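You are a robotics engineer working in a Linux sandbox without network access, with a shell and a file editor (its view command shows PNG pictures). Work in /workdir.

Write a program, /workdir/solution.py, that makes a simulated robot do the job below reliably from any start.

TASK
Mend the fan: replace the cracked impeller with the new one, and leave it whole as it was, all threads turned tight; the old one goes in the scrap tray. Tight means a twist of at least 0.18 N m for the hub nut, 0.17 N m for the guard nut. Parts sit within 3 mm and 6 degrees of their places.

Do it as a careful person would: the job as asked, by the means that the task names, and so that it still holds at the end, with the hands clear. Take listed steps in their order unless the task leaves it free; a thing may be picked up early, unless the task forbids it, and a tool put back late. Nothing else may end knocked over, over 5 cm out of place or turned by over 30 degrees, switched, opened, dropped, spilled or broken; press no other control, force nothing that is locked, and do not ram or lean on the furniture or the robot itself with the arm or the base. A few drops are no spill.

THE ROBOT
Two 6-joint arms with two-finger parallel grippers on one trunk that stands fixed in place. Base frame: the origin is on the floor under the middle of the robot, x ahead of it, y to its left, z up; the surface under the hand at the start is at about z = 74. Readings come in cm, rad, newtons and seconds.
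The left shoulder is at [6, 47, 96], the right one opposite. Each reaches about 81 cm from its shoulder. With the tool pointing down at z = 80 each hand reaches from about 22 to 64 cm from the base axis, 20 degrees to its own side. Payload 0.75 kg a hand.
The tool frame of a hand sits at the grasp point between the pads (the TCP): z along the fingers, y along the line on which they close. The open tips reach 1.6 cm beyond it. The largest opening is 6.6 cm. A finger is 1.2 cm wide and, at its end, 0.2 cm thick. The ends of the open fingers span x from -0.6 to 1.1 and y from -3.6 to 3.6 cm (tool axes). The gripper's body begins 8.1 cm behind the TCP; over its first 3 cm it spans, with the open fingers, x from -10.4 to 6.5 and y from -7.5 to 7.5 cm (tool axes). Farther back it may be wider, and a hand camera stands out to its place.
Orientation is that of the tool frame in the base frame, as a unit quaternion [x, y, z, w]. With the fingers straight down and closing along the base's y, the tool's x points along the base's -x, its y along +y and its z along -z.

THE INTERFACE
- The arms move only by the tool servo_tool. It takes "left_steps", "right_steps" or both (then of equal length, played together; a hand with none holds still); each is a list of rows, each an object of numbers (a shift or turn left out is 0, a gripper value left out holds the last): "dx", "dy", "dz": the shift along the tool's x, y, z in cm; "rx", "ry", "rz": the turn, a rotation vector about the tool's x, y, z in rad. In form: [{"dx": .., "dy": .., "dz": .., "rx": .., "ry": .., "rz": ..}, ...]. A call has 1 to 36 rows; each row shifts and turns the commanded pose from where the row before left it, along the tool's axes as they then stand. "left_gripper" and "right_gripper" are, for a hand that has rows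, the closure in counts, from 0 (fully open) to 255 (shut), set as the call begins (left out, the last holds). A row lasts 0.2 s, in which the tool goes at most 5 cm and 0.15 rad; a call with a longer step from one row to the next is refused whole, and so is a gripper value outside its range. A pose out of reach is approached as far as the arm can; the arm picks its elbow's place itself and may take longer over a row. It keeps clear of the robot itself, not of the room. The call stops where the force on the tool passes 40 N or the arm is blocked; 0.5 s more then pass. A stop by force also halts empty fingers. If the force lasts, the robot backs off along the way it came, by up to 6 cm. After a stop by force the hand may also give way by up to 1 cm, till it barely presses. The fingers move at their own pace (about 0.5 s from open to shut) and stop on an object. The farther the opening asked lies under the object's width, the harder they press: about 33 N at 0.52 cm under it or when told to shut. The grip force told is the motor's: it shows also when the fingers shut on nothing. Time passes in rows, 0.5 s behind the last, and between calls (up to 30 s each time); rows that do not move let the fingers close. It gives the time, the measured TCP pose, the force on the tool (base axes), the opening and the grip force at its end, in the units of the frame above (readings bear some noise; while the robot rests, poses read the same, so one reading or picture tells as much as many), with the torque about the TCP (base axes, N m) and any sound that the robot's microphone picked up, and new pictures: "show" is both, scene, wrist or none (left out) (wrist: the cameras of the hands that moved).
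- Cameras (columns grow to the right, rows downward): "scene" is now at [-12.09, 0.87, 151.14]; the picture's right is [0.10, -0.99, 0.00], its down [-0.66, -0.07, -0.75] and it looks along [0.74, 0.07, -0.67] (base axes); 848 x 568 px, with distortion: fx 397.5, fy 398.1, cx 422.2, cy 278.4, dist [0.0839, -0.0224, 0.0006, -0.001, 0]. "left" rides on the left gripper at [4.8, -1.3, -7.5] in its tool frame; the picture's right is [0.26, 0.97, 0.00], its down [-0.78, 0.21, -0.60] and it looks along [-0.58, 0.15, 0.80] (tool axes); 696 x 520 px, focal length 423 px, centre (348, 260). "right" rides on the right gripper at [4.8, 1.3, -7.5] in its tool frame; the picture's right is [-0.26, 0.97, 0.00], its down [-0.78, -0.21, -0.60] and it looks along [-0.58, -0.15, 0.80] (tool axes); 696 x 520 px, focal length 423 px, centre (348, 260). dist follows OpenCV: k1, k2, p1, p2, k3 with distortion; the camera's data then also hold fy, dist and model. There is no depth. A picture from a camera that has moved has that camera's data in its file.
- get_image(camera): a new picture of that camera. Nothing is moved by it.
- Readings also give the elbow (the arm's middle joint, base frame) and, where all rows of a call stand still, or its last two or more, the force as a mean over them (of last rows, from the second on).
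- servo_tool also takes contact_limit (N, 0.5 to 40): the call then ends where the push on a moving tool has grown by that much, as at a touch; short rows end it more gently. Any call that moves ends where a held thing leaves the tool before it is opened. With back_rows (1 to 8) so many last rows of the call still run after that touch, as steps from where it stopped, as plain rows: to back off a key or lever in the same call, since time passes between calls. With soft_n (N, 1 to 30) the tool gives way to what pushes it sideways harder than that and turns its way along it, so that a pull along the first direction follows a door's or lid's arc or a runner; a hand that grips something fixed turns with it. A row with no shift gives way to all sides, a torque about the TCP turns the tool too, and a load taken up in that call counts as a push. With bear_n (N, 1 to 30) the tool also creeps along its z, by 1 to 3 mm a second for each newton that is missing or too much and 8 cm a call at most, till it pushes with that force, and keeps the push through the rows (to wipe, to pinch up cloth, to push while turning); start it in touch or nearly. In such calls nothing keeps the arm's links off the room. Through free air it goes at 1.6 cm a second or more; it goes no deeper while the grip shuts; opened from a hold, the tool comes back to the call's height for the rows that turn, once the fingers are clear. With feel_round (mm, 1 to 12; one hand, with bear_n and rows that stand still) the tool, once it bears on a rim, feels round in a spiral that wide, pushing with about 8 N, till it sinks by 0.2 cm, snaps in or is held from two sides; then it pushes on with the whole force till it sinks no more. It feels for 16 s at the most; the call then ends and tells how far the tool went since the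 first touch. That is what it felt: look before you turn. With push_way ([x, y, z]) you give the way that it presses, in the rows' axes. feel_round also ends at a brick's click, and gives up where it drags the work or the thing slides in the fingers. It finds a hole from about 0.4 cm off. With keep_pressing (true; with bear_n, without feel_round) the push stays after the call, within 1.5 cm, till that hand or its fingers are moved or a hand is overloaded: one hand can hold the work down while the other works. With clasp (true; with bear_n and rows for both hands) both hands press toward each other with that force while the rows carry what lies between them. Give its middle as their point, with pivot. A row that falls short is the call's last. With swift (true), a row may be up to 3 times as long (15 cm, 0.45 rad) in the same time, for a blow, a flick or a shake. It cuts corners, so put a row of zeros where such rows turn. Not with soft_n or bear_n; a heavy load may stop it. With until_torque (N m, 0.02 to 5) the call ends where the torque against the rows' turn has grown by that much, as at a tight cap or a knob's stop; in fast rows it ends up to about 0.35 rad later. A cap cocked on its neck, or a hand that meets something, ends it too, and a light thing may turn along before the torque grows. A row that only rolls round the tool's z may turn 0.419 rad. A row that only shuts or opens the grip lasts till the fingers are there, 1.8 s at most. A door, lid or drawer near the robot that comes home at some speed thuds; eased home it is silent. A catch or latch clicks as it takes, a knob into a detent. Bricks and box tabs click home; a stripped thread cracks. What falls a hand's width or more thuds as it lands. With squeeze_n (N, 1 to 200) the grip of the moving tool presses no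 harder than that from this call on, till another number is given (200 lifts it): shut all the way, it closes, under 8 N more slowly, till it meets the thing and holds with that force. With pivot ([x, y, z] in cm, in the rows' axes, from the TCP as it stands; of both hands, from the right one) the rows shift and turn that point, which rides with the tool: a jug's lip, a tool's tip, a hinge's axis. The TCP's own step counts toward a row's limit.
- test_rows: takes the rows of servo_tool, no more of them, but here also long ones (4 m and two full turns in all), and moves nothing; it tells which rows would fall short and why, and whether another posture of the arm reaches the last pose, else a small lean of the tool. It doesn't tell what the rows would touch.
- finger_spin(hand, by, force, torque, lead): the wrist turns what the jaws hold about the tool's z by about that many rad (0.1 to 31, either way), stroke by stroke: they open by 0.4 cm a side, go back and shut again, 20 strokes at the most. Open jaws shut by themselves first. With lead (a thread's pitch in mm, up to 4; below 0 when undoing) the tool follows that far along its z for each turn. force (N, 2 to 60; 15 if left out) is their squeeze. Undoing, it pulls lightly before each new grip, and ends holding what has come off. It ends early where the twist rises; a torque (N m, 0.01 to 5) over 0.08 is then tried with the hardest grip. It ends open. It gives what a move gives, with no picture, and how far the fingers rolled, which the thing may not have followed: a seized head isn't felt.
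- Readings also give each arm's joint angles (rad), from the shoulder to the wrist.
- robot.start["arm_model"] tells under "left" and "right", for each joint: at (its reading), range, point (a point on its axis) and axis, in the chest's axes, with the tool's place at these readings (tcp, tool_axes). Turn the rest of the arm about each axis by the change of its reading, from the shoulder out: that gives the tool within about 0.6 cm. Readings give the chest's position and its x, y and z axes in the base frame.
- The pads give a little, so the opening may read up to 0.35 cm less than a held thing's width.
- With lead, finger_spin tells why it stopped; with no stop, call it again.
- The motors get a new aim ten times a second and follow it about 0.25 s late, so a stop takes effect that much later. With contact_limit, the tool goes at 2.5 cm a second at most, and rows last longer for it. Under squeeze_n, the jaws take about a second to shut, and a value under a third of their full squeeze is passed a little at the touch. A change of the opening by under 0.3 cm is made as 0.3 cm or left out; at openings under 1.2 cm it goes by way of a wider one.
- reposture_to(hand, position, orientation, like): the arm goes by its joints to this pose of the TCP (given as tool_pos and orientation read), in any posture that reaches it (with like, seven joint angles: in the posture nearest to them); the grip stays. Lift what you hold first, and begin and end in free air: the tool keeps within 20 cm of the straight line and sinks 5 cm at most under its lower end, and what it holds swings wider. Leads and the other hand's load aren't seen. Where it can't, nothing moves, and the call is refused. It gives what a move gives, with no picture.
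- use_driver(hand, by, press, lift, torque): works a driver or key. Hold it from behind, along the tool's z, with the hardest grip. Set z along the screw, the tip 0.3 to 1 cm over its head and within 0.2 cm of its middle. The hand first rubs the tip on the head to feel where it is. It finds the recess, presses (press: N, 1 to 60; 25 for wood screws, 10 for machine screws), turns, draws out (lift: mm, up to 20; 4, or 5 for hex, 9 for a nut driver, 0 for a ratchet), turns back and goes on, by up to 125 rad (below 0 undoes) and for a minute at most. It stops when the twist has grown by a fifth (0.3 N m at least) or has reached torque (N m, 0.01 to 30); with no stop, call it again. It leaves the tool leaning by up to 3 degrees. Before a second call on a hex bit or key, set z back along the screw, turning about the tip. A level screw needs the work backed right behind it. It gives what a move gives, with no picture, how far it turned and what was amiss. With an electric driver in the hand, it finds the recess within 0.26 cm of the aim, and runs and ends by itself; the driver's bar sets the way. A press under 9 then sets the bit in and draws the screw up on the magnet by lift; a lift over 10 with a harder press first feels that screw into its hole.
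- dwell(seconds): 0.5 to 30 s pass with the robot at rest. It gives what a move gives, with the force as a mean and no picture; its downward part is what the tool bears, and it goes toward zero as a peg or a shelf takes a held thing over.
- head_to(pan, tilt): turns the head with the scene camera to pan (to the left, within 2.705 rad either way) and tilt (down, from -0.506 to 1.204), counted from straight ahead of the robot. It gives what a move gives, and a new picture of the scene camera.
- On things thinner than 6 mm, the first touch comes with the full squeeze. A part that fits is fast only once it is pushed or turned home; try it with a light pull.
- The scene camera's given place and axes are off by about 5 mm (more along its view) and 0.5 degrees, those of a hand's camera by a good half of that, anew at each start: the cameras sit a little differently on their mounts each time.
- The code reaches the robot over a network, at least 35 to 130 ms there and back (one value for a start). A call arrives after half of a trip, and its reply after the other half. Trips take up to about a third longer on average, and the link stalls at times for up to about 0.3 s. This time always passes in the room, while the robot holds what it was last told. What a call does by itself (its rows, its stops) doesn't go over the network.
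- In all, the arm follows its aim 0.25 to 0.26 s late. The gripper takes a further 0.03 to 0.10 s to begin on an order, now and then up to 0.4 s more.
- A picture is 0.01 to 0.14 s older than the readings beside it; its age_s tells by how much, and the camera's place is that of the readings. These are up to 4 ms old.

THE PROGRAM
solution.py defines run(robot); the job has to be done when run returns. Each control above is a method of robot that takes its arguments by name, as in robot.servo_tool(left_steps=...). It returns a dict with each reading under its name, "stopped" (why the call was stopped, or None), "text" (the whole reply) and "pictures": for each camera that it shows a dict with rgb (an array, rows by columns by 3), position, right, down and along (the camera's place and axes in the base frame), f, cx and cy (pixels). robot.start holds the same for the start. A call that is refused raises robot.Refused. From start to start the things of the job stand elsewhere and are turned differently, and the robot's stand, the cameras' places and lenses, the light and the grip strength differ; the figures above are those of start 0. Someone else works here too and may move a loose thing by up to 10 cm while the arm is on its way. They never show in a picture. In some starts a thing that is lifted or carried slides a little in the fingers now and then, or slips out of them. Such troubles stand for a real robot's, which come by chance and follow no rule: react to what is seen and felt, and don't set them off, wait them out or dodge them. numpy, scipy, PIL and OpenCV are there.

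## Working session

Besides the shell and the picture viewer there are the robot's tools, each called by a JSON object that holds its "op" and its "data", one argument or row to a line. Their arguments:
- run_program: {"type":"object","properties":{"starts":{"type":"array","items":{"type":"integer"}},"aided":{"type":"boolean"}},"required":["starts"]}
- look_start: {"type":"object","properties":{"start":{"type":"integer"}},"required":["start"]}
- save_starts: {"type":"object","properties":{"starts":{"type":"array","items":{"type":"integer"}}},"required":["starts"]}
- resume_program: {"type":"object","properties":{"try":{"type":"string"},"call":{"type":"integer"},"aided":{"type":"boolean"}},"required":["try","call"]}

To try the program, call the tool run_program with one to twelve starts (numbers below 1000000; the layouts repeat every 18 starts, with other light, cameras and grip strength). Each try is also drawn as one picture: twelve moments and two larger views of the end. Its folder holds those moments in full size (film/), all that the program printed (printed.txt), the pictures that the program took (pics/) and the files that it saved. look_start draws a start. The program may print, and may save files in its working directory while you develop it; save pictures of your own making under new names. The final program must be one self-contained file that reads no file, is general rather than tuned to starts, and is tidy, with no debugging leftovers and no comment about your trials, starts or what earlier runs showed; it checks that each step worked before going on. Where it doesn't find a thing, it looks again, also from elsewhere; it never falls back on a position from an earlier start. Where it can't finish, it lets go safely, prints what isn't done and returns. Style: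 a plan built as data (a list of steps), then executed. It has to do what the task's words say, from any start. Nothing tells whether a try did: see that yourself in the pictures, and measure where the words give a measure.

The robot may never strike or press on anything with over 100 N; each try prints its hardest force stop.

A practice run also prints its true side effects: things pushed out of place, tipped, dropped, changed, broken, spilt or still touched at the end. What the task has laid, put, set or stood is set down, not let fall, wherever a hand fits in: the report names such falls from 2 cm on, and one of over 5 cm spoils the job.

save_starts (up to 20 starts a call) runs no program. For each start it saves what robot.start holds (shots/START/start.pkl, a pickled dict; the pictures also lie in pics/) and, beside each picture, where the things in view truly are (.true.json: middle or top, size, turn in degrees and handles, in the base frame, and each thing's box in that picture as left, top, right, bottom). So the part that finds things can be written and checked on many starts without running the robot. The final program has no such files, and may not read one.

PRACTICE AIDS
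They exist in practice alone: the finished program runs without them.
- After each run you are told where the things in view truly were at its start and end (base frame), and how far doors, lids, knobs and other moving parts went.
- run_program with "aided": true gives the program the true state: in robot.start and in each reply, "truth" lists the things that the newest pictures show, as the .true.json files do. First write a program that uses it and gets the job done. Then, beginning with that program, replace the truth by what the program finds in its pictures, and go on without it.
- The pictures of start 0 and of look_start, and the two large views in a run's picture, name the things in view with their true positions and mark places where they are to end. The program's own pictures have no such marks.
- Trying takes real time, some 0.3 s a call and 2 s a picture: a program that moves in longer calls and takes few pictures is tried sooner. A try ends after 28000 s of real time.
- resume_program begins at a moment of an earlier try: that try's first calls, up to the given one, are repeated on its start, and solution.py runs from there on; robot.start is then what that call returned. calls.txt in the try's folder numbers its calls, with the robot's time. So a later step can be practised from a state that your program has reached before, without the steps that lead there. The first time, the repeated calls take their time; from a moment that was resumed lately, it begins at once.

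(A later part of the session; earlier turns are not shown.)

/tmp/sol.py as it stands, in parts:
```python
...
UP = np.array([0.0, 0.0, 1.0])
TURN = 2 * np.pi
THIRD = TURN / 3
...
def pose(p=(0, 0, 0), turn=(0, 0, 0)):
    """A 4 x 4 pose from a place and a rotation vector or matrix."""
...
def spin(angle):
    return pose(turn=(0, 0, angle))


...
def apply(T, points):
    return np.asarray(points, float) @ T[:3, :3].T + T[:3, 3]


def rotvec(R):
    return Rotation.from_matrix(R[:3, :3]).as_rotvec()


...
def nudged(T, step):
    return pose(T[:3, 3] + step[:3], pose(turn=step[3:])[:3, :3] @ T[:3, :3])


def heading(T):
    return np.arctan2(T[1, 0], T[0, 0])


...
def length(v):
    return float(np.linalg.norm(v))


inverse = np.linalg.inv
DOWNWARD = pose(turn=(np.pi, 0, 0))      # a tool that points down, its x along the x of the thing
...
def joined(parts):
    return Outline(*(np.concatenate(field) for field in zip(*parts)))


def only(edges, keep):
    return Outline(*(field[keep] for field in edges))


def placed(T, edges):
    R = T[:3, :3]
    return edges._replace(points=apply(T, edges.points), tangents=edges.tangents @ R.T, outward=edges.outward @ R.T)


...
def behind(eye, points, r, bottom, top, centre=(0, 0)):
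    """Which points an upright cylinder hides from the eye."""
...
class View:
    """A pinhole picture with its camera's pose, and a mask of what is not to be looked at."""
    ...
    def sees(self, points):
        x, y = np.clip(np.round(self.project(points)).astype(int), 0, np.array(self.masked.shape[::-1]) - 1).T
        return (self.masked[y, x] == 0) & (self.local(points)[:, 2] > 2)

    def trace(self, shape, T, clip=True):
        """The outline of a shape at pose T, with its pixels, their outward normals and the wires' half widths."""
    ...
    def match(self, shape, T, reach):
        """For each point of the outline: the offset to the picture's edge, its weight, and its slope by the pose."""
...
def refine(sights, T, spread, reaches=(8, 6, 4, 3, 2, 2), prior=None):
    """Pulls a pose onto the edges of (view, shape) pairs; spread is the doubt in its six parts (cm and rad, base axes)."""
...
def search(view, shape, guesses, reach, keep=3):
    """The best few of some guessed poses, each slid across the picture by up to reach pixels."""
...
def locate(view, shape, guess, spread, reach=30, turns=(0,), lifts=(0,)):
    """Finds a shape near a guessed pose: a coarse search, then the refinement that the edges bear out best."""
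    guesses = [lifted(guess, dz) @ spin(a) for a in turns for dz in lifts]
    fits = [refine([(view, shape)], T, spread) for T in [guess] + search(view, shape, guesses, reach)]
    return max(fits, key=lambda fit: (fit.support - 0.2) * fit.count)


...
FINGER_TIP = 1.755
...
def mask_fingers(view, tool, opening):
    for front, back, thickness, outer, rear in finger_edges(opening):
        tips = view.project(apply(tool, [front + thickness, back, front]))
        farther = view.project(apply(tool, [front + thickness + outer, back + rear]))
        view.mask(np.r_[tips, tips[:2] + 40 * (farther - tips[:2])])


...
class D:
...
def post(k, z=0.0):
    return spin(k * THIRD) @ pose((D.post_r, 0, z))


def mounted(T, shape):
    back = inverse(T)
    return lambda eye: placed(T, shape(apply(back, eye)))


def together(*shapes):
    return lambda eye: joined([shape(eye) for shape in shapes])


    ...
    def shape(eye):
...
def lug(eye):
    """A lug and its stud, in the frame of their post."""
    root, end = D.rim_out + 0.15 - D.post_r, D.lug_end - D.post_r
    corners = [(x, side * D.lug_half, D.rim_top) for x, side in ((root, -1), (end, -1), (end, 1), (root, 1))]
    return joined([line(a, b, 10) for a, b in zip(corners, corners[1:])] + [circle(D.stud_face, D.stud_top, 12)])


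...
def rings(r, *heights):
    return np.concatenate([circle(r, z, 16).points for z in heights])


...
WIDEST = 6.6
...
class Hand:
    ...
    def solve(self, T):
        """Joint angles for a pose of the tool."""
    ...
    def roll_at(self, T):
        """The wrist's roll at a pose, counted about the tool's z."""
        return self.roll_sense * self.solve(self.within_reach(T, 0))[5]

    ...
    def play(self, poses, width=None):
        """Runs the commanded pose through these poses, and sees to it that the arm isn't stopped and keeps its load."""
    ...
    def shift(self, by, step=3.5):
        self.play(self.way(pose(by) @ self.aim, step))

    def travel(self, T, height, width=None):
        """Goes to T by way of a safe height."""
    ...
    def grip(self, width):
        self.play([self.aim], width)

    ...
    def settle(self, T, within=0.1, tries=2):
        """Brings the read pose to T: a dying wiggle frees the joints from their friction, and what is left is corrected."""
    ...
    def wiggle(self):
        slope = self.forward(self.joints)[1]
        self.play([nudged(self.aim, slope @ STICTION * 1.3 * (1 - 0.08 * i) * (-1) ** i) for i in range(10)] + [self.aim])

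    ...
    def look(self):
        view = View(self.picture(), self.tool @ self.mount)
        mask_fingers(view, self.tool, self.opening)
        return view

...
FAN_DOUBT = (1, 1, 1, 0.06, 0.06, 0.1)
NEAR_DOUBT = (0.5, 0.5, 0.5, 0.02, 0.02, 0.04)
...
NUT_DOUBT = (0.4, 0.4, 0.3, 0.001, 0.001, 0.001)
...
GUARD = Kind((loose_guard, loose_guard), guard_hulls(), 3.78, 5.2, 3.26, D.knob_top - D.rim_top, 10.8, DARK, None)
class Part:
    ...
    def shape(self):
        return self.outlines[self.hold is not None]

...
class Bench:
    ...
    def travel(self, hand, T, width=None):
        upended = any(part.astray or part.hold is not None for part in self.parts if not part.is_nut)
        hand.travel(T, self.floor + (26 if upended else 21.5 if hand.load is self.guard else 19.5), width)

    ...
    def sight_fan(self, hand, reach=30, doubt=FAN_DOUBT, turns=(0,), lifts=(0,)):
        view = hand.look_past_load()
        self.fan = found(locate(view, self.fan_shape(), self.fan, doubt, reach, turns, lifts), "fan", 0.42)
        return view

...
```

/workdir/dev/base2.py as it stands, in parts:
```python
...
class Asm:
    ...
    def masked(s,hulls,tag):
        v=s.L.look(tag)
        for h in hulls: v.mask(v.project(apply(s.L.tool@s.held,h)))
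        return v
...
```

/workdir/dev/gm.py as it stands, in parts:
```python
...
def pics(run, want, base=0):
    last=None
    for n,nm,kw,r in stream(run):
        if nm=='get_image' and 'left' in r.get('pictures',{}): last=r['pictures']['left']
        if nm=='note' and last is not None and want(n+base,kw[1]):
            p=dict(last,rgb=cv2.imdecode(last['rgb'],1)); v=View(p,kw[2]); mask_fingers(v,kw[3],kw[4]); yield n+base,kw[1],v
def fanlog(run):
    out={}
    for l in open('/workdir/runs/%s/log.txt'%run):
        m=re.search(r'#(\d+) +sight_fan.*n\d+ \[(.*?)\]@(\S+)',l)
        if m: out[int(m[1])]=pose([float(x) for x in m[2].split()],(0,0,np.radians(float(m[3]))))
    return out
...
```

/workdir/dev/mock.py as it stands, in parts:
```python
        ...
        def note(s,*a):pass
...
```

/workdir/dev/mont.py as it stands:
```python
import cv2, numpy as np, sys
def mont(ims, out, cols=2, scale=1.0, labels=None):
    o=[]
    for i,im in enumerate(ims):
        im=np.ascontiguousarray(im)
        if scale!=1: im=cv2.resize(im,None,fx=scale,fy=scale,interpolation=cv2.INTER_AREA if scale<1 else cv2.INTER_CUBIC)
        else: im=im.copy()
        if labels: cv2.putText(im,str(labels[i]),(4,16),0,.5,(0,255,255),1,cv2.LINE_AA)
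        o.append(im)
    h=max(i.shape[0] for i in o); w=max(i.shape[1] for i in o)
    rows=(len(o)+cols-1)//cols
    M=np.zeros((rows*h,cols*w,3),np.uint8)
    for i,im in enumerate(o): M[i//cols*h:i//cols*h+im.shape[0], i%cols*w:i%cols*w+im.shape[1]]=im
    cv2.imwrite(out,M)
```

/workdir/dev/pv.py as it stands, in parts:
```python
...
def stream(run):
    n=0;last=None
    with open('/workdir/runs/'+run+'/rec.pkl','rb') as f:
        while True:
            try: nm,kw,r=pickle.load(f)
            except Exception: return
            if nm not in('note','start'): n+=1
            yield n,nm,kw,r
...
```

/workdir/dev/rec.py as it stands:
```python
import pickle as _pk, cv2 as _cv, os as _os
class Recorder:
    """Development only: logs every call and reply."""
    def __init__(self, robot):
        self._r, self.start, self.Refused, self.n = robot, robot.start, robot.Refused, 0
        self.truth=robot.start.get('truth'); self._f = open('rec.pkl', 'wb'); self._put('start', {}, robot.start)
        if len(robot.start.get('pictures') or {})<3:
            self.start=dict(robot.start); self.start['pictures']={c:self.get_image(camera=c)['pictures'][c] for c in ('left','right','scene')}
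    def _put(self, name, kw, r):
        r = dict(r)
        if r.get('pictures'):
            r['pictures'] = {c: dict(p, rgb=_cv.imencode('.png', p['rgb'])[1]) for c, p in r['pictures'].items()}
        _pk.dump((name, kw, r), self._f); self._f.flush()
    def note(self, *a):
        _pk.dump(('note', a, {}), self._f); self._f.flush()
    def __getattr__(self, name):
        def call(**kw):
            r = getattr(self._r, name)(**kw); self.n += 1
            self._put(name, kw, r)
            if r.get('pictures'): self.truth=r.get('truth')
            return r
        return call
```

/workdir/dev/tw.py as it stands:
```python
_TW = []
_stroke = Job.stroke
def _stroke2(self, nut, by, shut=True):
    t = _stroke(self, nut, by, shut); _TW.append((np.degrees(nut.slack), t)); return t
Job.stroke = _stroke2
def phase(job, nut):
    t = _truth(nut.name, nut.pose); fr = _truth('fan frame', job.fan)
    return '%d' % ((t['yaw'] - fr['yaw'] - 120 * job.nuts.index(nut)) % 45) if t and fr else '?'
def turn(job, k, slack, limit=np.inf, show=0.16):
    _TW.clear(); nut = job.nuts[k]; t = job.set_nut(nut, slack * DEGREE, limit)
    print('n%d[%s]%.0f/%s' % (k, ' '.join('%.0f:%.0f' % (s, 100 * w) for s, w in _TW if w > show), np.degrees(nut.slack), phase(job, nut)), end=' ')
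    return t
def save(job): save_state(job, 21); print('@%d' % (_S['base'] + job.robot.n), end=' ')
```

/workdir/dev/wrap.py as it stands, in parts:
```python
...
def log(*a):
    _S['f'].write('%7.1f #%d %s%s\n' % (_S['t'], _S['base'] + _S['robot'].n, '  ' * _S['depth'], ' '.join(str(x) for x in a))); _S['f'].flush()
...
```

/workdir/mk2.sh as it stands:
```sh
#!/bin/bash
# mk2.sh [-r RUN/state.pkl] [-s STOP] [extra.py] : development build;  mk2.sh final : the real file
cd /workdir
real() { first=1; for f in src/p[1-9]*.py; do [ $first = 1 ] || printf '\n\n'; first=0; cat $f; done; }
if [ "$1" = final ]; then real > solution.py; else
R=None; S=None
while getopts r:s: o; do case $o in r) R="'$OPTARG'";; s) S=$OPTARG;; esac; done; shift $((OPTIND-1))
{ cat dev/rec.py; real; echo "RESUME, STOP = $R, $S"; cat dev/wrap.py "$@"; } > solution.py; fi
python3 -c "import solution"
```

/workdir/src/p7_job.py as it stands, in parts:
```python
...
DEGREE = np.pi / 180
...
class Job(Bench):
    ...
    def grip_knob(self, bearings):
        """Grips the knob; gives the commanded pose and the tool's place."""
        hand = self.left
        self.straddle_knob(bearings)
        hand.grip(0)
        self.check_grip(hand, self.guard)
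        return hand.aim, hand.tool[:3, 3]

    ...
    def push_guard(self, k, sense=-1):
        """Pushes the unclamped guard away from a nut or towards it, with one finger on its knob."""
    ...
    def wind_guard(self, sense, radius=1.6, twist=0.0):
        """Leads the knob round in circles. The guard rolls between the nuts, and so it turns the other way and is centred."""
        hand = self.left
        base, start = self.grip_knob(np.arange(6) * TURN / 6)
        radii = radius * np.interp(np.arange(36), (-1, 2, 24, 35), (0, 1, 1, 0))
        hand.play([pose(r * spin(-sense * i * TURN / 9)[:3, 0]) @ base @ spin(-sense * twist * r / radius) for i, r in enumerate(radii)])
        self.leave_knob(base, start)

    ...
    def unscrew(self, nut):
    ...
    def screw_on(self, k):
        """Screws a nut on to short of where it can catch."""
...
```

```bash
cd /workdir && python3 dev/pv.py 054_start31 14 -c 0,520,0,696 -n 1; grep -n "sight_fan" runs/056_start31/log.txt | sed -n '1p;$p' | cut -c1-200; grep -A12 "wind_guard" runs/056_start31/log.txt | grep sight_fan | cut -c1-170 | head
```

```text
4: 1452.5 #931     sight_fan  L 45 turns=(-0.05,0,0.05) = sup 0.55 n348 [34.59 13.58 74.15]@-43 tilt 1.6 true [34.3, 12.6] y-40.0 t0
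830: 2678.1 #1741     sight_fan  L 45 turns=(-0.05,0,0.05) = sup 0.63 n139 [33.74 14.08 73.86]@-43 tilt 1.2 true [33.5, 13.6] y-41.0 t0
 2188.1 #1399       sight_fan  L 45 turns=(-0.05,0,0.05) = sup 0.67 n308 [34.03 13.82 73.94]@-42 tilt 1.4 true [33.8, 13.2] y-40.0 t0
 2194.4 #1402       sight_fan  L  = sup 0.63 n303 [34.   13.77 73.91]@-42 tilt 1.3 true [33.8, 13.2] y-40.0 t0
 2216.6 #1412     sight_fan  L 45 turns=(-0.10,-0.05,0,0.05,0.10) = sup 0.75 n329 [33.44 13.95 73.86]@-46 tilt 1.1 true [33.3, 13.4] y-43.0 t0
 2620.3 #1708       sight_fan  L 45 turns=(-0.05,0,0.05) = sup 0.77 n320 [33.46 14.   73.9 ]@-46 tilt 1.1 true [33.3, 13.4] y-43.0 t0
 2626.7 #1711       sight_fan  L  = sup 0.72 n309 [33.44 13.95 73.89]@-46 tilt 1.2 true [33.3, 13.4] y-43.0 t0
 2649.1 #1721     sight_fan  L 45 turns=(-0.10,-0.05,0,0.05,0.10) = sup 0.70 n318 [33.67 14.19 73.87]@-44 tilt 1.1 true [33.5, 13.6] y-41.0 t0
```

View /workdir/v/a.png

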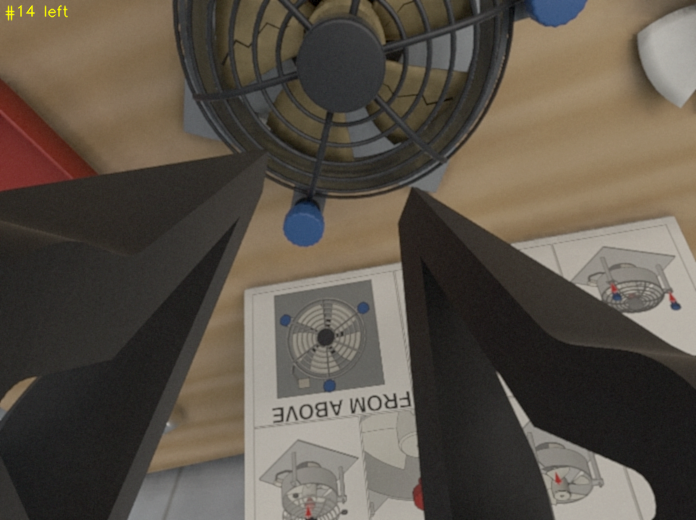

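```bash
cd /workdir && cat > /tmp/vp.py <<'E'
import sys; sys.path.insert(0,'/workdir/dev')
from gm import *
n,tag,v=next(pics('056_start31',lambda n,t:True))
for n,nm,kw,r in stream('056_start31'):
    if nm=='note': mount=inverse(kw[3])@kw[2]; break
out=[]
for h in (15,17,19,21):
  for x in np.arange(-8,9,1.):
    for y in np.arange(-4,5,1.):
      for a in np.radians(np.arange(0,120,15)):
        tool=spin(a)@pose((x,y,h))@DOWNWARD@pose((0,0,-FINGER_TIP))
        v.camera=tool@mount; v.masked[4:-4,4:-4]=0; mask_fingers(v,tool,6.6)
        pts=np.concatenate([apply(post(k),rings(1.6,10.1,12.7)) for k in range(3)])
        if v.sees(pts).all(): out.append((length(v.camera[:3,3]-(0,0,12)),h,x,y,np.degrees(a),len(v.trace(plate,np.eye(4))[1])))
for o in sorted(out)[:8]: print(np.array(o))
E
python3 /tmp/vp.py
```

```text
[18.663 19.     5.     3.    60.    16.   ]
[19.557 21.     4.     0.    45.    33.   ]
[19.625 21.     4.     1.    45.    25.   ]
[19.744 21.     4.     2.    45.    22.   ]
[19.997 21.     5.    -1.    45.    37.   ]
[20.51 21.    6.    0.   60.   22.  ]
[20.572 19.     8.     4.    15.    62.   ]
[20.573 21.     5.     4.    60.    19.   ]
```

```bash
cd /workdir
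cat > dev/gg.py <<'E'
_G = {}
def gauge(job, tag):
    hand = job.left
    def at(k): return job.fan @ spin(k * THIRD + 0.8) @ pose((5, 0.5, 21.5)) @ DOWNWARD @ pose((0, 0, -FINGER_TIP))
    k = _G.setdefault('k', min(range(3), key=lambda k: abs(hand.roll_at(at(k)))))
    job.travel(hand, at(k), WIDEST); hand.settle(at(k), 0.3, 1)
    view = hand.look()
    job.robot.note('gauge', tag, view.camera, hand.tool, hand.opening, job.fan, [np.degrees(n.slack) for n in job.nuts])
def twist_guard(job, twist, radius=0.0):
    hand = job.left
    base, start = job.grip_knob(np.arange(6) * TURN / 6)
    turned = base @ spin(-twist)
    hand.play([base @ spin(-twist * t) for t in (0.33, 0.67, 1)]); t0 = hand.torque[2]
    if radius:
        radii = radius * np.interp(np.arange(36), (-1, 2, 12, 35), (0, 1, 1, 0))
        hand.play([pose(r * spin(-np.sign(twist) * i * TURN / 9)[:3, 0]) @ turned for i, r in enumerate(radii)])
    hand.wiggle(); hand.wiggle()
    print('tw(%.2f %.2f F%s)' % (t0, hand.torque[2], hand.force), end=' ')
    hand.grip(GUARD.gape)
    hand.shift((0, 0, 3), 1.5)
    job.sight_fan(hand, 45, turns=(-0.1, -0.05, 0, 0.05, 0.1))
E
cat > dev/xc.py <<'E'
START_ANGLE = 20 * DEGREE
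def experiment(job, plan):
    M = lambda tag: gauge(job, tag)
    for k in range(3):
        job.unscrew(job.nuts[k]); job.screw_on(k)
    save(job); M('up')
    for k in range(3): job.push_guard(k); M('push%d' % k)
    twist_guard(job, 0.15); M('twist+'); twist_guard(job, -0.15); M('twist-'); job.wind_guard(1); M('wind+')
    print()
    for k in range(3):
        job.push_guard(k); M('push%d' % k)
        t = turn(job, k, 15, 0.42); M('park%d' % k)
    save(job); print()
    twist_guard(job, 0.15); M('twist+'); job.push_guard(2); M('push2')
    job.wind_guard(1); M('wind+'); job.push_guard(2); M('push2')
    twist_guard(job, 0.15, 0.9); M('twist+orbit'); print()
    turn(job, 1, 4); M('n1 4'); turn(job, 1, -13, 0.42); M('n1 home')
    job.push_guard(2, 1); M('to2'); job.push_guard(0, 1); M('to0')
    turn(job, 2, -15, 0.42); M('n2 home'); turn(job, 0, -15, 0.42); M('n0 home'); print()
E
./mk2.sh -r 054:21 dev/tw.py dev/gg.py dev/xc.py
```

```text
(no output)
```

{"op": "resume_program", "data": {
  "try": "054_start31",
  "call": 926,
  "aided": true
}}

```text
start 31: the program ran to its end; ended at 2730 s after 827 calls; force stops 0; side effects: none; picture: runs/057_start31/film.png
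truly, at the start (base frame, cm): fan frame middle [43.5, 16.4, 79.7], turned -126.0 degrees; new impeller middle [52.3, 42.8, 76.0], turned -81.0 degrees; fan guard middle [44.3, 15.7, 86.3], turned -126.0 degrees; hub nut middle [43.5, 16.4, 85.0], turned -126.0 degrees; guard nut middle [51.5, 10.5, 85.7], turned -126.0 degrees; guard nut middle [44.5, 26.2, 85.7], turned -126.0 degrees; guard nut middle [34.4, 12.4, 85.7], turned -126.0 degrees; cracked impeller middle [43.5, 16.4, 81.8], turned -126.0 degrees; fan scrap top [46.4, -18.1, 74.4], turned -81.0 degrees; scrap tray middle [46.4, -18.1, 75.7], turned -81.0 degrees
truly, at the end (base frame, cm): fan frame middle [33.1, 13.7, 79.7], turned -136.0 degrees; new impeller middle [33.0, 13.7, 81.8], turned -16.0 degrees; fan guard middle [33.8, 12.9, 86.3], turned -136.0 degrees; hub nut middle [33.1, 13.7, 85.0], turned -38.0 degrees; guard nut middle [39.9, 6.6, 85.7], turned -81.0 degrees; guard nut middle [35.8, 23.2, 85.7], turned -95.0 degrees; guard nut middle [23.4, 11.3, 85.7], turned -66.0 degrees; cracked impeller middle [45.6, -17.9, 76.4], turned -141.0 degrees; fan scrap top [46.4, -18.1, 74.4], turned -81.0 degrees; scrap tray middle [46.4, -18.1, 75.7], turned -81.0 degrees
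@1193 tw(-0.47 -0.08 F[-1.9  0.2  0.6]) tw(0.46 0.27 F[-1.  -0.7  0.2]) 
n0[]13/38 n1[]14/37 n2[]17/40 @1521 
tw(-0.48 -0.29 F[-1.1  1.6  0.4]) tw(-0.50 0.01 F[-0.2 -0.2  0.1]) 
n1[]3/26 n1[-3:22 -6:24 -9:27 -12:37 -13:46]-12/11 n2[-2:20 -5:21 -9:21 -12:32 -15:33]-14/10 n0[-2:20 -5:21 -9:28 -12:30 -15:45]-14/10 
t 2730 calls 1753 cpu 33
```

```bash
cd /workdir && cat > dev/gn.py <<'E'
"""offline: guard motion between gauge pictures of a run"""
import sys; sys.path.insert(0,'/workdir/dev')
from gm import *
def gauges(run):
    last=None
    for n,nm,kw,r in stream(run):
        if nm=='get_image' and 'left' in r.get('pictures',{}): last=r['pictures']['left']
        if nm=='note' and kw[0]=='gauge':
            v=View(dict(last,rgb=cv2.imdecode(last['rgb'],1)),kw[2]); mask_fingers(v,kw[3],kw[4]); yield kw[1],v,kw[5],kw[6]
def corners(eye):
    out=[]
    for k in range(3):
        e=lug(apply(inverse(post(k)),eye)); e=only(e,np.arange(len(e.points))<30)
        e=only(e,~behind(apply(inverse(post(k)),eye),e.points,1.4,10.1,12.9)); out.append(placed(post(k),e))
    return joined(out)
def measure(v,fan,slacks):
    nuts=together(*(mounted(post(k,D.nut_seat+s/3600),guard_nut) for k,s in enumerate(slacks)))
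    fan=locate(v,together(plate,guard,nuts),fan,FAN_DOUBT,30,(-.05,0,.05)).pose
    g=fan
    for reach in (4,3,2,2,2):
        o1,c1,w1,s1=v.match(together(plate,nuts,corners),fan,reach); o2,c2,w2,s2=v.match(guard,g,reach)
        R=fan[:3,:3]; ex=np.c_[s2[:,:3]@R[:,:2],s2[:,3:]@R[:,2]]
        A=np.r_[np.c_[s1,np.zeros((len(s1),3))],np.c_[s2,ex]]; o=np.r_[o1,o2]; c=np.r_[c1*w1,c2*w2]; x=np.zeros(9)
        for sc in (1.5,1,.7,.7):
            w=c/(1+((o-A@x)/sc)**2); x=np.linalg.solve(A.T@(A*w[:,None])+1e-3*np.eye(9),A.T@(w*o))
        rel=inverse(fan)@g@pose((x[6],x[7],0),(0,0,x[8])); fan=nudged(fan,x[:6]); g=fan@rel
    return np.array([rel[0,3],rel[1,3],heading(rel)]),fan
if __name__=='__main__':
    rows=[(tag,measure(v,fan,sl)[0]) for tag,v,fan,sl in gauges(sys.argv[1])]
    zero=np.array(eval(sys.argv[2])) if len(sys.argv)>2 else np.mean([r for t,r in rows[1:4]],0); print('zero',zero*[1,1,9.9])
    for tag,r in rows:
        r=r-zero; u=np.array([r[0]*np.cos(k*THIRD)+r[1]*np.sin(k*THIRD) for k in range(3)])
        t=np.array([-r[0]*np.sin(k*THIRD)+r[1]*np.cos(k*THIRD) for k in range(3)])+9.9*r[2]
        print('%-12s u %4.0f %4.0f %4.0f  t %4.0f %4.0f %4.0f  rot %4.0f'%(tag,*1000*u,*1000*t,9900*r[2]))
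E
python3 dev/gn.py 057_start31; python3 dev/pv.py 057_start31 1193-1197 -b 926 -c 0,520,0,696 -n 1
```

```text
zero [ 0.042 -0.002 -0.005]
up           u   13  -95   82  t -107   35   57  rot   -5
push0        u -119   65   54  t    6  100 -106  rot    0
push1        u   33 -112   79  t -110   28   85  rot    1
push2        u   87   47 -134  t  103 -128   22  rot   -1
twist+       u    8    3  -11  t  130  111  125  rot  122
twist-       u    8    4  -12  t -116 -137 -123  rot -125
wind+        u  116  -33  -83  t   27 -117   84  rot   -2
push0        u -115   77   38  t   21   87 -113  rot   -2
park0        u -113   69   43  t   11   86 -109  rot   -4
push1        u   30 -112   82  t -118   24   76  rot   -6
park1        u   30 -111   81  t -109   31   84  rot    2
push2        u   21   -1  -20  t -102 -136 -100  rot -113
park2        u   15    8  -23  t  -90 -130 -105  rot -108
twist+       u    8   25  -33  t  -61 -119 -105  rot  -95
push2        u    9   23  -32  t  -66 -122 -107  rot  -98
wind+        u    1    6   -7  t  -38  -50  -49  rot  -46
push2        u    1    6   -7  t  -46  -57  -55  rot  -53
twist+orbit  u    0    8   -9  t  -39  -54  -53  rot  -48
n1 4         u    3    9  -11  t  -38  -57  -53  rot  -49
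n1 home      u    9    7  -17  t  -33  -62  -46  rot  -47
to2          u   -2   12  -10  t  -32  -50  -53  rot  -45
to0          u    1    6   -7  t  -36  -49  -46  rot  -44
n2 home      u    1    9  -10  t  -39  -56  -54  rot  -50
n0 home      u   -2   11  -10  t  -28  -45  -48  rot  -40
```

View /workdir/v/a.png

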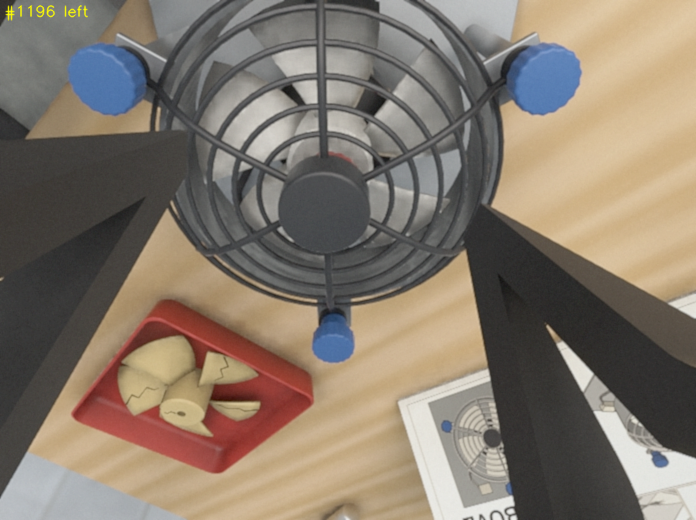

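```bash
cd /workdir
python3 - <<'E'
import re
seq=[]
for l in open('runs/057_start31/log.txt'):
    m=re.search(r'#(\d+).*stroke  guard nut(\d) (\S+).*tw (\S+) ang (\S+) slack (\S+)',l)
    if m and int(m[1])>1300: seq.append((int(m[2]),int(m[6]),float(m[4])))
last=None
for k,s,t in seq:
    if k!=last: print('\nn%d'%k,end=' ')
    last=k
    if s<130: print('%d:%.0f'%(s,100*t),end=' ')
E
```

```text
n0 128:10 119:6 110:4 101:5 92:7 83:5 73:5 64:3 55:5 46:5 37:5 28:8 18:6 15:4 
n1 126:3 117:5 108:3 99:3 90:7 81:5 72:8 62:8 53:2 43:5 34:8 25:9 16:5 15:7 
n2 126:6 117:7 108:6 99:3 89:6 80:3 71:6 62:5 52:0 43:6 34:1 26:8 16:5 
n1 7:5 4:14 1:13 -3:22 -6:24 -9:27 -12:37 -13:46 
n2 8:11 5:15 1:13 -2:20 -5:21 -9:21 -12:32 -15:33 
n0 11:6 8:8 4:12 1:15 -2:20 -5:21 -9:28 -12:30 -15:45 
```

```bash
cd /workdir && python3 - <<'E'
import re,glob,numpy as np
for f in sorted(glob.glob('runs/05[347]_*/log.txt')):
    e={0:[],1:[],2:[]}; step=21 if '057' in f else 0
    for l in open(f):
        m=re.search(r'==== STEP (\d+)',l)
        if m: step=int(m[1])
        m=re.search(r'sight  L guard nut(\d).*slack (\S+) angerr (\S+)',l)
        if m and step>=18 and int(m[2])<400: e[int(m[1])].append(int(m[3]))
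    print(f[5:16],' | '.join('%5.1f±%.1f n%d'%(np.median(v),np.std([x for x in v if abs(x-np.median(v))<8]),len(v)) if v else '-' for v in e.values()))
E
```

```text
053_start20 - | - | -
053_start21   1.0±0.8 n22 |   0.0±0.7 n24 |   0.0±0.9 n17
053_start22   0.0±0.5 n20 |   0.0±0.7 n19 |   0.0±0.6 n16
053_start23 - | - | -
053_start24   0.0±0.7 n21 |   1.0±0.5 n10 |   0.0±1.0 n14
053_start25   0.0±0.9 n57 |   1.0±0.9 n29 |   0.0±0.9 n16
053_start26 - | - | -
053_start27 - | - | -
053_start29 - | - | -
053_start30   0.0±0.7 n32 |   0.0±0.5 n25 |  -1.0±1.0 n18
053_start31   0.0±0.0 n1 |   0.0±0.0 n1 | -
053_start32 - | - | -
054_start20  -0.5±0.5 n6 |   1.0±0.0 n4 | -20.0±0.6 n42
054_start23  -1.0±0.5 n5 |   0.0±0.0 n4 | -60.0±0.5 n45
054_start26  60.0±0.5 n6 |   0.5±0.8 n4 |   0.0±0.7 n59
054_start27   0.5±1.5 n4 |  -0.5±0.8 n4 |   1.0±1.0 n46
054_start28   0.0±0.8 n14 |   0.0±0.6 n10 |   0.0±0.8 n8
054_start29   0.0±0.9 n4 |   0.0±0.5 n29 |  -1.0±0.7 n28
054_start31  -0.5±0.5 n4 |   1.0±0.6 n26 |  -1.0±0.9 n30
054_start32  -0.5±1.2 n4 |   1.0±0.4 n4 | -60.0±0.9 n29
054_start33   0.0±1.3 n4 |   0.5±0.5 n4 | -19.0±0.7 n57
054_start34   1.0±0.7 n4 |   0.0±0.7 n31 |  -1.0±0.6 n19
054_start35 - | - | -
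054_start36   0.0±0.5 n9 |   0.0±0.4 n5 |   0.0±0.7 n59
057_start31   0.5±0.8 n12 |   1.0±0.6 n15 |   0.0±0.6 n11
```

```bash
cd /workdir && for s in 26 27 32 35 20; do echo "== $s"; grep -n '!!\|==== STEP' runs/054_start$s/log.txt | grep -B1 '!!' | grep -v '^--' | cut -c1-150 | awk '{k=$0; sub(/^[0-9]+: *[0-9.]+ /,"",k); print k}' | sed 's/  */ /g' | head -n 14; done
```

```text
== 26
#702 ==== STEP 18 screw on guard nut 1
#710 !! fit guard nut sup 0.11 n31 [36.48 65.44 73.36]@144
#710 !! sight Trouble("the guard nut doesn't show where it should be") 
#951 ==== STEP 21 tighten the guard nuts
#1053 !! caught Trouble('a guard nut caught before it was tight') 
#1057 ==== STEP 21 tighten the guard nuts
#1162 !! caught Trouble('a guard nut caught before it was tight') 
#1166 ==== STEP 21 tighten the guard nuts
#1211 !! caught Trouble('a guard nut caught before it was tight') 
#1215 ==== STEP 21 tighten the guard nuts
#1268 !! caught Trouble('a guard nut caught before it was tight') 
#1272 ==== STEP 21 tighten the guard nuts
#1318 !! caught Trouble('a guard nut caught before it was tight') 
#1322 ==== STEP 21 tighten the guard nuts
== 27
#948 ==== STEP 21 tighten the guard nuts
#1102 !! caught Trouble('a guard nut caught before it was tight') 
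#1106 ==== STEP 21 tighten the guard nuts
#1140 !! fit guard nut sup 0.38 n29 [33.34 2.47 83.85]@-134
#1140 !! sight Trouble("the guard nut doesn't show where it should be") 
#1144 ==== STEP 21 tighten the guard nuts
#1201 !! caught Trouble('a guard nut caught before it was tight') 
#1205 ==== STEP 21 tighten the guard nuts
#1235 !! fit guard nut sup 0.50 n28 [32.72 2.93 83.79]@-178
#1235 !! sight Trouble("the guard nut doesn't show where it should be") 
#1239 ==== STEP 21 tighten the guard nuts
#1286 !! caught Trouble('a guard nut caught before it was tight') 
#1290 ==== STEP 21 tighten the guard nuts
#1339 !! caught Trouble('a guard nut caught before it was tight') 
== 32
#862 ==== STEP 20 screw on guard nut 3
#868 !! fit guard nut sup 0.00 n32 [38.65 52.53 73.69]@-179
#868 !! sight Trouble("the guard nut doesn't show where it should be") 
#936 ==== STEP 21 tighten the guard nuts
#1050 !! spin_to Trouble('the guard nut turns hard') 
#1054 ==== STEP 21 tighten the guard nuts
#1091 !! fit guard nut sup 0.41 n36 [29.56 0.54 83.55]@-162
#1091 !! sight Trouble("the guard nut doesn't show where it should be") 
#1095 ==== STEP 21 tighten the guard nuts
#1146 !! caught Trouble('a guard nut caught before it was tight') 
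#1150 ==== STEP 21 tighten the guard nuts
#1186 !! fit guard nut sup 0.45 n24 [29.22 -0.28 84.76]@-174
#1186 !! sight Trouble("the guard nut doesn't show where it should be") 
#1190 ==== STEP 21 tighten the guard nuts
== 35
#323 ==== STEP 10 take off guard nut 3
#326 !! fit fan sup 0.36 n140 [36.68 13.06 73.66]@-34
#326 !! sight_fan Trouble("the fan doesn't show where it should be") 
#384 ==== STEP 11 take off the guard
#408 !! travel Trouble('the guard slipped out of the fingers') 
#412 ==== STEP 11 take off the guard
#418 !! fit guard sup 0.21 n415 [35.75 28.68 77.98]@-4
#418 !! sight Trouble("the guard doesn't show where it should be") 
#422 ==== STEP 11 take off the guard
#428 !! fit guard sup 0.20 n405 [36.49 29.52 78.55]@3
#428 !! sight Trouble("the guard doesn't show where it should be") 
#432 ==== STEP 11 take off the guard
#438 !! fit guard sup 0.19 n287 [35.88 30.51 79.27]@-127
#438 !! sight Trouble("the guard doesn't show where it should be") 
== 20
#356 ==== STEP 10 take off guard nut 3
#359 !! fit fan sup 0.37 n145 [33.99 10.82 73.38]@-24
#359 !! sight_fan Trouble("the fan doesn't show where it should be") 
#945 ==== STEP 21 tighten the guard nuts
#1064 !! spin_to Trouble('the guard nut turns hard') 
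#1068 ==== STEP 21 tighten the guard nuts
#1123 !! caught Trouble('a guard nut caught before it was tight') 
#1127 ==== STEP 21 tighten the guard nuts
#1154 !! spin_to Trouble('the guard nut turns hard') 
#1158 ==== STEP 21 tighten the guard nuts
#1209 !! caught Trouble('a guard nut caught before it was tight') 
#1213 ==== STEP 21 tighten the guard nuts
#1264 !! caught Trouble('a guard nut caught before it was tight') 
#1268 ==== STEP 21 tighten the guard nuts
```

```bash
cd /workdir && python3 - <<'E'
import re
for s,k in ((20,2),(33,2),(23,2),(26,0),(32,2)):
    print('==',s); last=None
    for l in open('runs/054_start%d/log.txt'%s):
        m=re.search(r'#(\d+) +sight  L guard nut%d.*(sup \S+ n\d+) (\[.*?\]).*slack (\S+) (angerr|headerr) (\S+) true (\[.*?\]) (y\S+) (t\S+)'%k,l)
        if m:
            e=int(m[6]); key=(m[5],round(e/8),m[7][:6] if m[5]=='headerr' else '')
            if key!=last: print(m[1],m[2],m[3],'slack',m[4],m[5],e,m[7],m[8],m[9])
            last=key
E
```

```text
== 20
157 sup 0.88 n36 [32.93  9.93 84.62] slack 1 angerr -1 [32.5, 9.3, 85.7] y-109.0 t0
415 sup 0.97 n33 [38.93 41.33 73.66] slack 2267 headerr -4 [39.1, 41.3, 75.1] y56.0 t0
924 sup 0.87 n35 [25.86  4.44 85.21] slack 1858 angerr 0 [25.3, 3.9, 86.2] y31.0 t0
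1091 sup 0.88 n36 [25.79  4.69 84.75] slack 143 angerr -20 [25.1, 4.0, 85.7] y136.0 t0
1122 sup 0.79 n34 [25.76  4.6  84.87] slack 159 angerr -21 [25.1, 4.1, 85.7] y153.0 t0
1150 sup 0.92 n36 [25.78  4.77 84.72] slack 160 angerr -19 [25.1, 4.1, 85.7] y153.0 t0
1208 sup 0.78 n36 [25.79  4.61 84.85] slack 158 angerr -21 [25.1, 4.1, 85.7] y152.0 t0
1236 sup 0.93 n36 [25.77  4.78 84.72] slack 159 angerr -20 [25.1, 4.1, 85.7] y152.0 t0
1245 sup 0.88 n34 [25.8   4.66 84.67] slack 138 angerr -21 [25.2, 4.1, 85.7] y132.0 t0
1291 sup 0.87 n36 [25.8   4.76 84.7 ] slack 158 angerr -20 [25.2, 4.0, 85.7] y151.0 t0
1301 sup 0.86 n34 [25.81  4.68 84.68] slack 138 angerr -21 [25.2, 4.0, 85.7] y132.0 t0
== 33
486 sup 0.90 n36 [33.06 -1.58 84.31] slack 1 angerr 0 [33.0, -1.8, 85.7] y-85.0 t0
713 sup 0.97 n32 [43.92 54.39 73.8 ] slack 2266 headerr 3 [44.0, 54.4, 75.1] y98.0 t0
1208 sup 0.70 n33 [30.12 -1.89 84.78] slack 1855 angerr -1 [30.0, -2.1, 86.2] y59.0 t0
1379 sup 0.85 n36 [29.99 -1.86 84.4 ] slack 133 angerr -20 [29.9, -2.0, 85.7] y156.0 t0
1503 sup 0.79 n35 [30.01 -1.81 84.33] slack 130 angerr -21 [29.9, -2.0, 85.7] y154.0 t0
1510 sup 0.79 n36 [29.97 -1.79 84.33] slack 131 angerr -20 [29.9, -2.0, 85.7] y154.0 t0
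== 23
264 sup 0.86 n36 [36.08 12.11 84.59] slack 1 angerr -1 [35.9, 12.5, 85.7] y-114.0 t0
490 sup 0.91 n33 [60.13 35.97 73.8 ] slack 2267 headerr 3 [60.1, 36.0, 75.1] y49.0 t0
995 sup 0.74 n36 [27.79  9.05 85.13] slack 1862 angerr 0 [27.8, 9.5, 86.2] y36.0 t0
1163 sup 0.83 n36 [27.54  9.4  84.68] slack 140 angerr -61 [27.5, 9.9, 85.8] y174.0 t0
1169 sup 0.91 n23 [27.49  9.45 84.65] slack 138 angerr -59 [27.5, 9.9, 85.8] y170.0 t0
1171 sup 0.79 n35 [27.48  9.44 84.65] slack 137 angerr -60 [27.5, 9.9, 85.8] y170.0 t0
1271 sup 0.83 n32 [27.49  9.46 84.63] slack 158 angerr -59 [27.5, 9.9, 85.8] y-170.0 t0
1273 sup 0.85 n36 [27.48  9.46 84.66] slack 157 angerr -60 [27.5, 9.9, 85.8] y-170.0 t0
1281 sup 0.91 n23 [27.53  9.39 84.69] slack 97 angerr -59 [27.4, 9.9, 85.7] y129.0 t0
1283 sup 0.91 n34 [27.52  9.44 84.61] slack 95 angerr -61 [27.4, 9.9, 85.7] y129.0 t0
== 26
81 sup 0.84 n36 [43.61 10.1  84.73] slack 0 angerr -1 [43.8, 9.5, 85.7] y-128.0 t0
265 sup 0.97 n33 [35.52 63.75 73.52] slack 2266 headerr 2 [35.6, 64.2, 75.1] y48.0 t0
707 sup 0.66 n32 [36.13 64.74 73.44] slack 2266 headerr 10 [36.1, 64.9, 75.3] y44.0 t34
722 sup 0.97 n65 [37.71 64.   75.3 ] slack 2266 headerr -5 [37.7, 65.7, 75.2] y161.0 t93
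768 sup 1.00 n36 [49.1  29.39 73.55] slack 2266 headerr 61 [49.6, 29.2, 75.1] y113.0 t0
806 sup 0.58 n33 [41.9   5.66 85.28] slack 1860 angerr 60 [42.0, 5.0, 86.2] y122.0 t0
1080 sup 0.77 n36 [41.27  6.39 84.76] slack 220 angerr 59 [41.5, 5.7, 85.8] y-78.0 t0
1082 sup 0.80 n36 [41.3   6.39 84.79] slack 220 angerr 60 [41.5, 5.7, 85.8] y-78.0 t0
1085 sup 0.57 n36 [41.4   6.39 84.73] slack 219 angerr 59 [41.5, 5.7, 85.8] y-78.0 t0
1104 sup 0.91 n36 [41.42  6.09 84.53] slack 10 angerr 60 [41.4, 5.7, 85.7] y72.0 t0
== 32
170 sup 0.78 n36 [34.26  6.89 84.45] slack 2 angerr -1 [34.5, 7.2, 85.7] y-85.0 t0
391 sup 0.97 n34 [39.37 52.79 73.77] slack 2266 headerr -1 [39.4, 52.7, 75.1] y92.0 t0
865 sup 1.00 n36 [39.2  52.11 73.69] slack 2266 headerr -1 [39.0, 51.1, 75.1] y92.0 t0
880 sup 1.00 n36 [37.79 46.24 73.69] slack 2266 headerr -2 [37.8, 46.1, 75.1] y92.0 t0
914 sup 0.73 n36 [29.14 -0.08 84.98] slack 1863 angerr 0 [29.3, 0.2, 86.2] y65.0 t0
1076 sup 0.76 n36 [29.13 -0.12 84.53] slack 143 angerr -59 [29.4, 0.2, 85.8] y-156.0 t0
1079 sup 0.77 n32 [29.13 -0.07 84.52] slack 142 angerr -60 [29.4, 0.2, 85.8] y-156.0 t0
1082 sup 0.64 n36 [29.13 -0.08 84.54] slack 143 angerr -59 [29.4, 0.2, 85.8] y-156.0 t0
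1089 sup 0.53 n29 [29.63  0.65 83.43] slack 108 angerr -50 [29.3, 0.2, 85.7] y160.0 t0
1118 sup 0.73 n36 [29.13 -0.13 84.55] slack 100 angerr -59 [29.3, 0.2, 85.7] y161.0 t0
1123 sup 0.64 n25 [29.19 -0.16 84.58] slack 98 angerr -60 [29.4, 0.2, 85.7] y160.0 t0
1127 sup 0.76 n36 [29.15 -0.09 84.47] slack 97 angerr -59 [29.4, 0.2, 85.7] y159.0 t0
1133 sup 0.83 n36 [29.13 -0.19 84.59] slack 96 angerr -60 [29.4, 0.2, 85.7] y159.0 t0
1174 sup 0.74 n36 [29.15 -0.14 84.54] slack 118 angerr -59 [29.4, 0.2, 85.7] y-180.0 t0
1184 sup 0.68 n24 [29.17 -0.14 84.55] slack 98 angerr -60 [29.4, 0.2, 85.7] y160.0 t0
1212 sup 0.77 n36 [29.17 -0.16 84.55] slack 100 angerr -59 [29.4, 0.2, 85.7] y161.0 t0
1218 sup 0.66 n24 [29.19 -0.15 84.58] slack 97 angerr -60 [29.3, 0.2, 85.7] y159.0 t0
```

```bash
cd /workdir && grep -n "#108[2-9] \|#109[01] " runs/054_start32/log.txt | cut -c1-190 | sed 's/  */ /g' | tail -n 12; python3 dev/pv.py 054_start32 1082,1089,1091 -c 40,340,180,520 -n 3 -s 1.3; cp v/a.png v/b.png;  python3 dev/pv.py 054_start27 1136-1140,1235 -c 40,340,180,520 -n 3 -s 1.3; python3 -c "
import cv2,numpy as np
a,b=cv2.imread('v/b.png'),cv2.imread('v/a.png'); cv2.imwrite('v/a.png',np.r_[a,b[:a.shape[0]]])"
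```

```text
981: 1685.8 #1083 creep guard nut2 -40.59 0.38 
982: 1686.6 #1084 stroke guard nut2 -0.16 False = tw 0.09 ang -2175 slack 134 F [1. 0.8 0.5]
983: 1687.4 #1085 stroke guard nut2 -0.16 False = tw 0.08 ang -2185 slack 125 F [-0.2 -2.1 0.7]
984: 1688.1 #1086 stroke guard nut2 -0.16 False = tw 0.03 ang -2194 slack 116 F [ 0.8 -1. 0.7]
985: 1688.9 #1087 stroke guard nut2 -0.16 False = tw 0.04 ang -2203 slack 107 F [ 1.5 -1.9 0.2]
986: 1689.7 #1088 stroke guard nut2 -0.16 False = tw 0.50 ang -2211 slack 98 F [ 0.7 -1.2 -0.1]
987: 1689.7 #1089 sight L guard nut2 = sup 0.53 n29 [29.63 0.65 83.43]@-162 ang -2202 slack 108 angerr -50 true [29.3, 0.2, 85.7] y160.0 t0 off [-0.88 0.09 4.17]
988: 1689.7 #1089 = 0.50
989: 1689.7 #1089 release guard nut2 
990: 1690.9 #1091 !! fit guard nut sup 0.41 n36 [29.56 0.54 83.55]@-162
991: 1690.9 #1091 !! sight Trouble("the guard nut doesn't show where it should be") 
992: 1690.9 #1091 back_off False 
```

View /workdir/v/a.png

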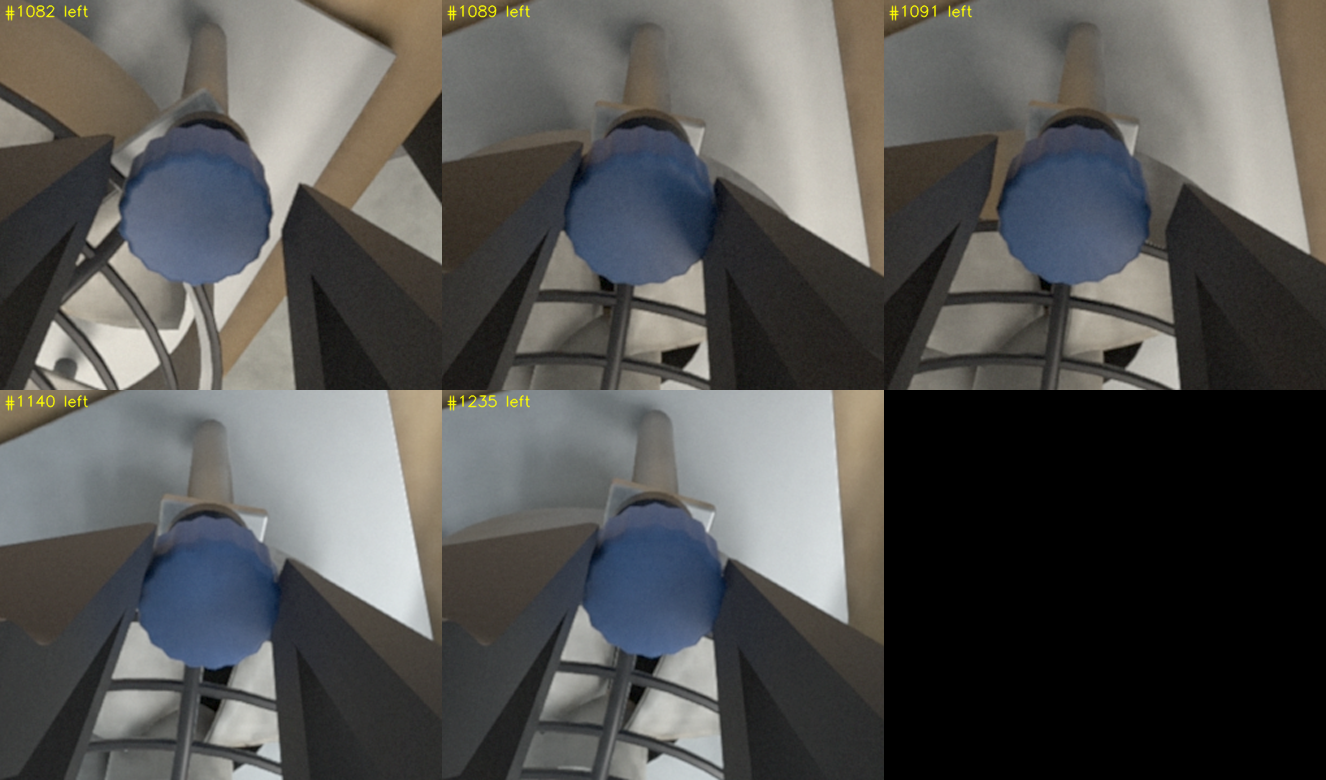

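```bash
cd /workdir && cat > /tmp/nf.py <<'E'
import sys; sys.path.insert(0,'/workdir/dev')
from gm import *
for run,prev,ns in (('054_start32',1082,(1089,1091)),('054_start27',None,(1140,1235))):
    fans=fanlog(run); L=[l for l in open('/workdir/runs/%s/log.txt'%run)]
    for n,tag,v in pics(run,lambda n,t:n in ns):
        fan=fans[max(k for k in fans if k<n)]
        ms=[re.search(r'#(\d+) +sight  L guard nut2.*n\d+ \[(.*?)\]@(\S+)',l) for l in L]; m=[m for m in ms if m and int(m[1])<n and int(m[1])!=1089][-1]
        T=pose([float(x) for x in m[2].split()])
        nuts=together(*(mounted(post(k,D.nut_seat),guard_nut) for k in range(3)))
        f=refine([(v,together(plate,guard,nuts))],fan,NEAR_DOUBT,(12,8,6,4,3,2))
        print(run,n,'prev',T[:3,3],'fan',f.pose[:3,3],np.degrees(rotvec(f.pose)),'%.2f'%f.support,f.count,'nut by fan',(f.pose@post(2,10.62))[:3,3])
        for G in [T,f.pose@post(2,10.62)]+search(v,guard_nut,[T],18):
            r=refine([(v,guard_nut)],G,NUT_DOUBT); print('    ',G[:3,3],'->',r.pose[:3,3],'%.2f'%r.support,r.count)
E
python3 /tmp/nf.py
```

```text
054_start32 1089 prev [29.13 -0.08 84.54] fan [34.246  8.205 73.825] [-1.397 -0.757  0.189] 0.66 214 nut by fan [29.183 -0.125 84.584]
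     [29.13 -0.08 84.54] -> [29.176 -0.109 84.573] 0.63 24
     [29.183 -0.125 84.584] -> [29.199 -0.133 84.566] 0.68 24
     [29.193 -0.101 84.54 ] -> [29.177 -0.106 84.569] 0.63 24
     [29.676  0.222 84.54 ] -> [29.558  0.368 84.325] 0.20 27
054_start32 1091 prev [29.13 -0.08 84.54] fan [34.247  8.17  73.766] [-1.476 -0.748  0.224] 0.67 280 nut by fan [29.19  -0.148 84.538]
     [29.13 -0.08 84.54] -> [29.168 -0.116 84.521] 0.74 36
     [29.19  -0.148 84.538] -> [29.196 -0.151 84.526] 0.78 36
     [29.192 -0.102 84.54 ] -> [29.168 -0.115 84.521] 0.71 36
054_start27 1140 prev [33.47  1.77 84.87] fan [33.411 11.331 73.829] [-1.371  2.417 28.105] 0.59 223 nut by fan [33.459  1.793 84.776]
     [33.47  1.77 84.87] -> [33.495  1.81  84.753] 0.65 23
     [33.459  1.793 84.776] -> [33.445  1.819 84.666] 0.53 25
     [33.47  1.77 84.87] -> [33.495  1.81  84.753] 0.65 23
     [33.348  2.224 84.87 ] -> [33.39   2.483 83.913] 0.42 28
054_start27 1235 prev [32.88  2.23 84.82] fan [33.042 11.753 73.872] [-1.29   2.317 26.858] 0.66 227 nut by fan [32.865  2.202 84.806]
     [32.88  2.23 84.82] -> [32.947  2.252 84.808] 0.65 23
     [32.865  2.202 84.806] -> [32.873  2.251 84.748] 0.56 24
     [32.947  2.243 84.82 ] -> [32.945  2.25  84.809] 0.65 23
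     [32.716  2.67  84.82 ] -> [32.782  2.962 83.813] 0.55 27
```

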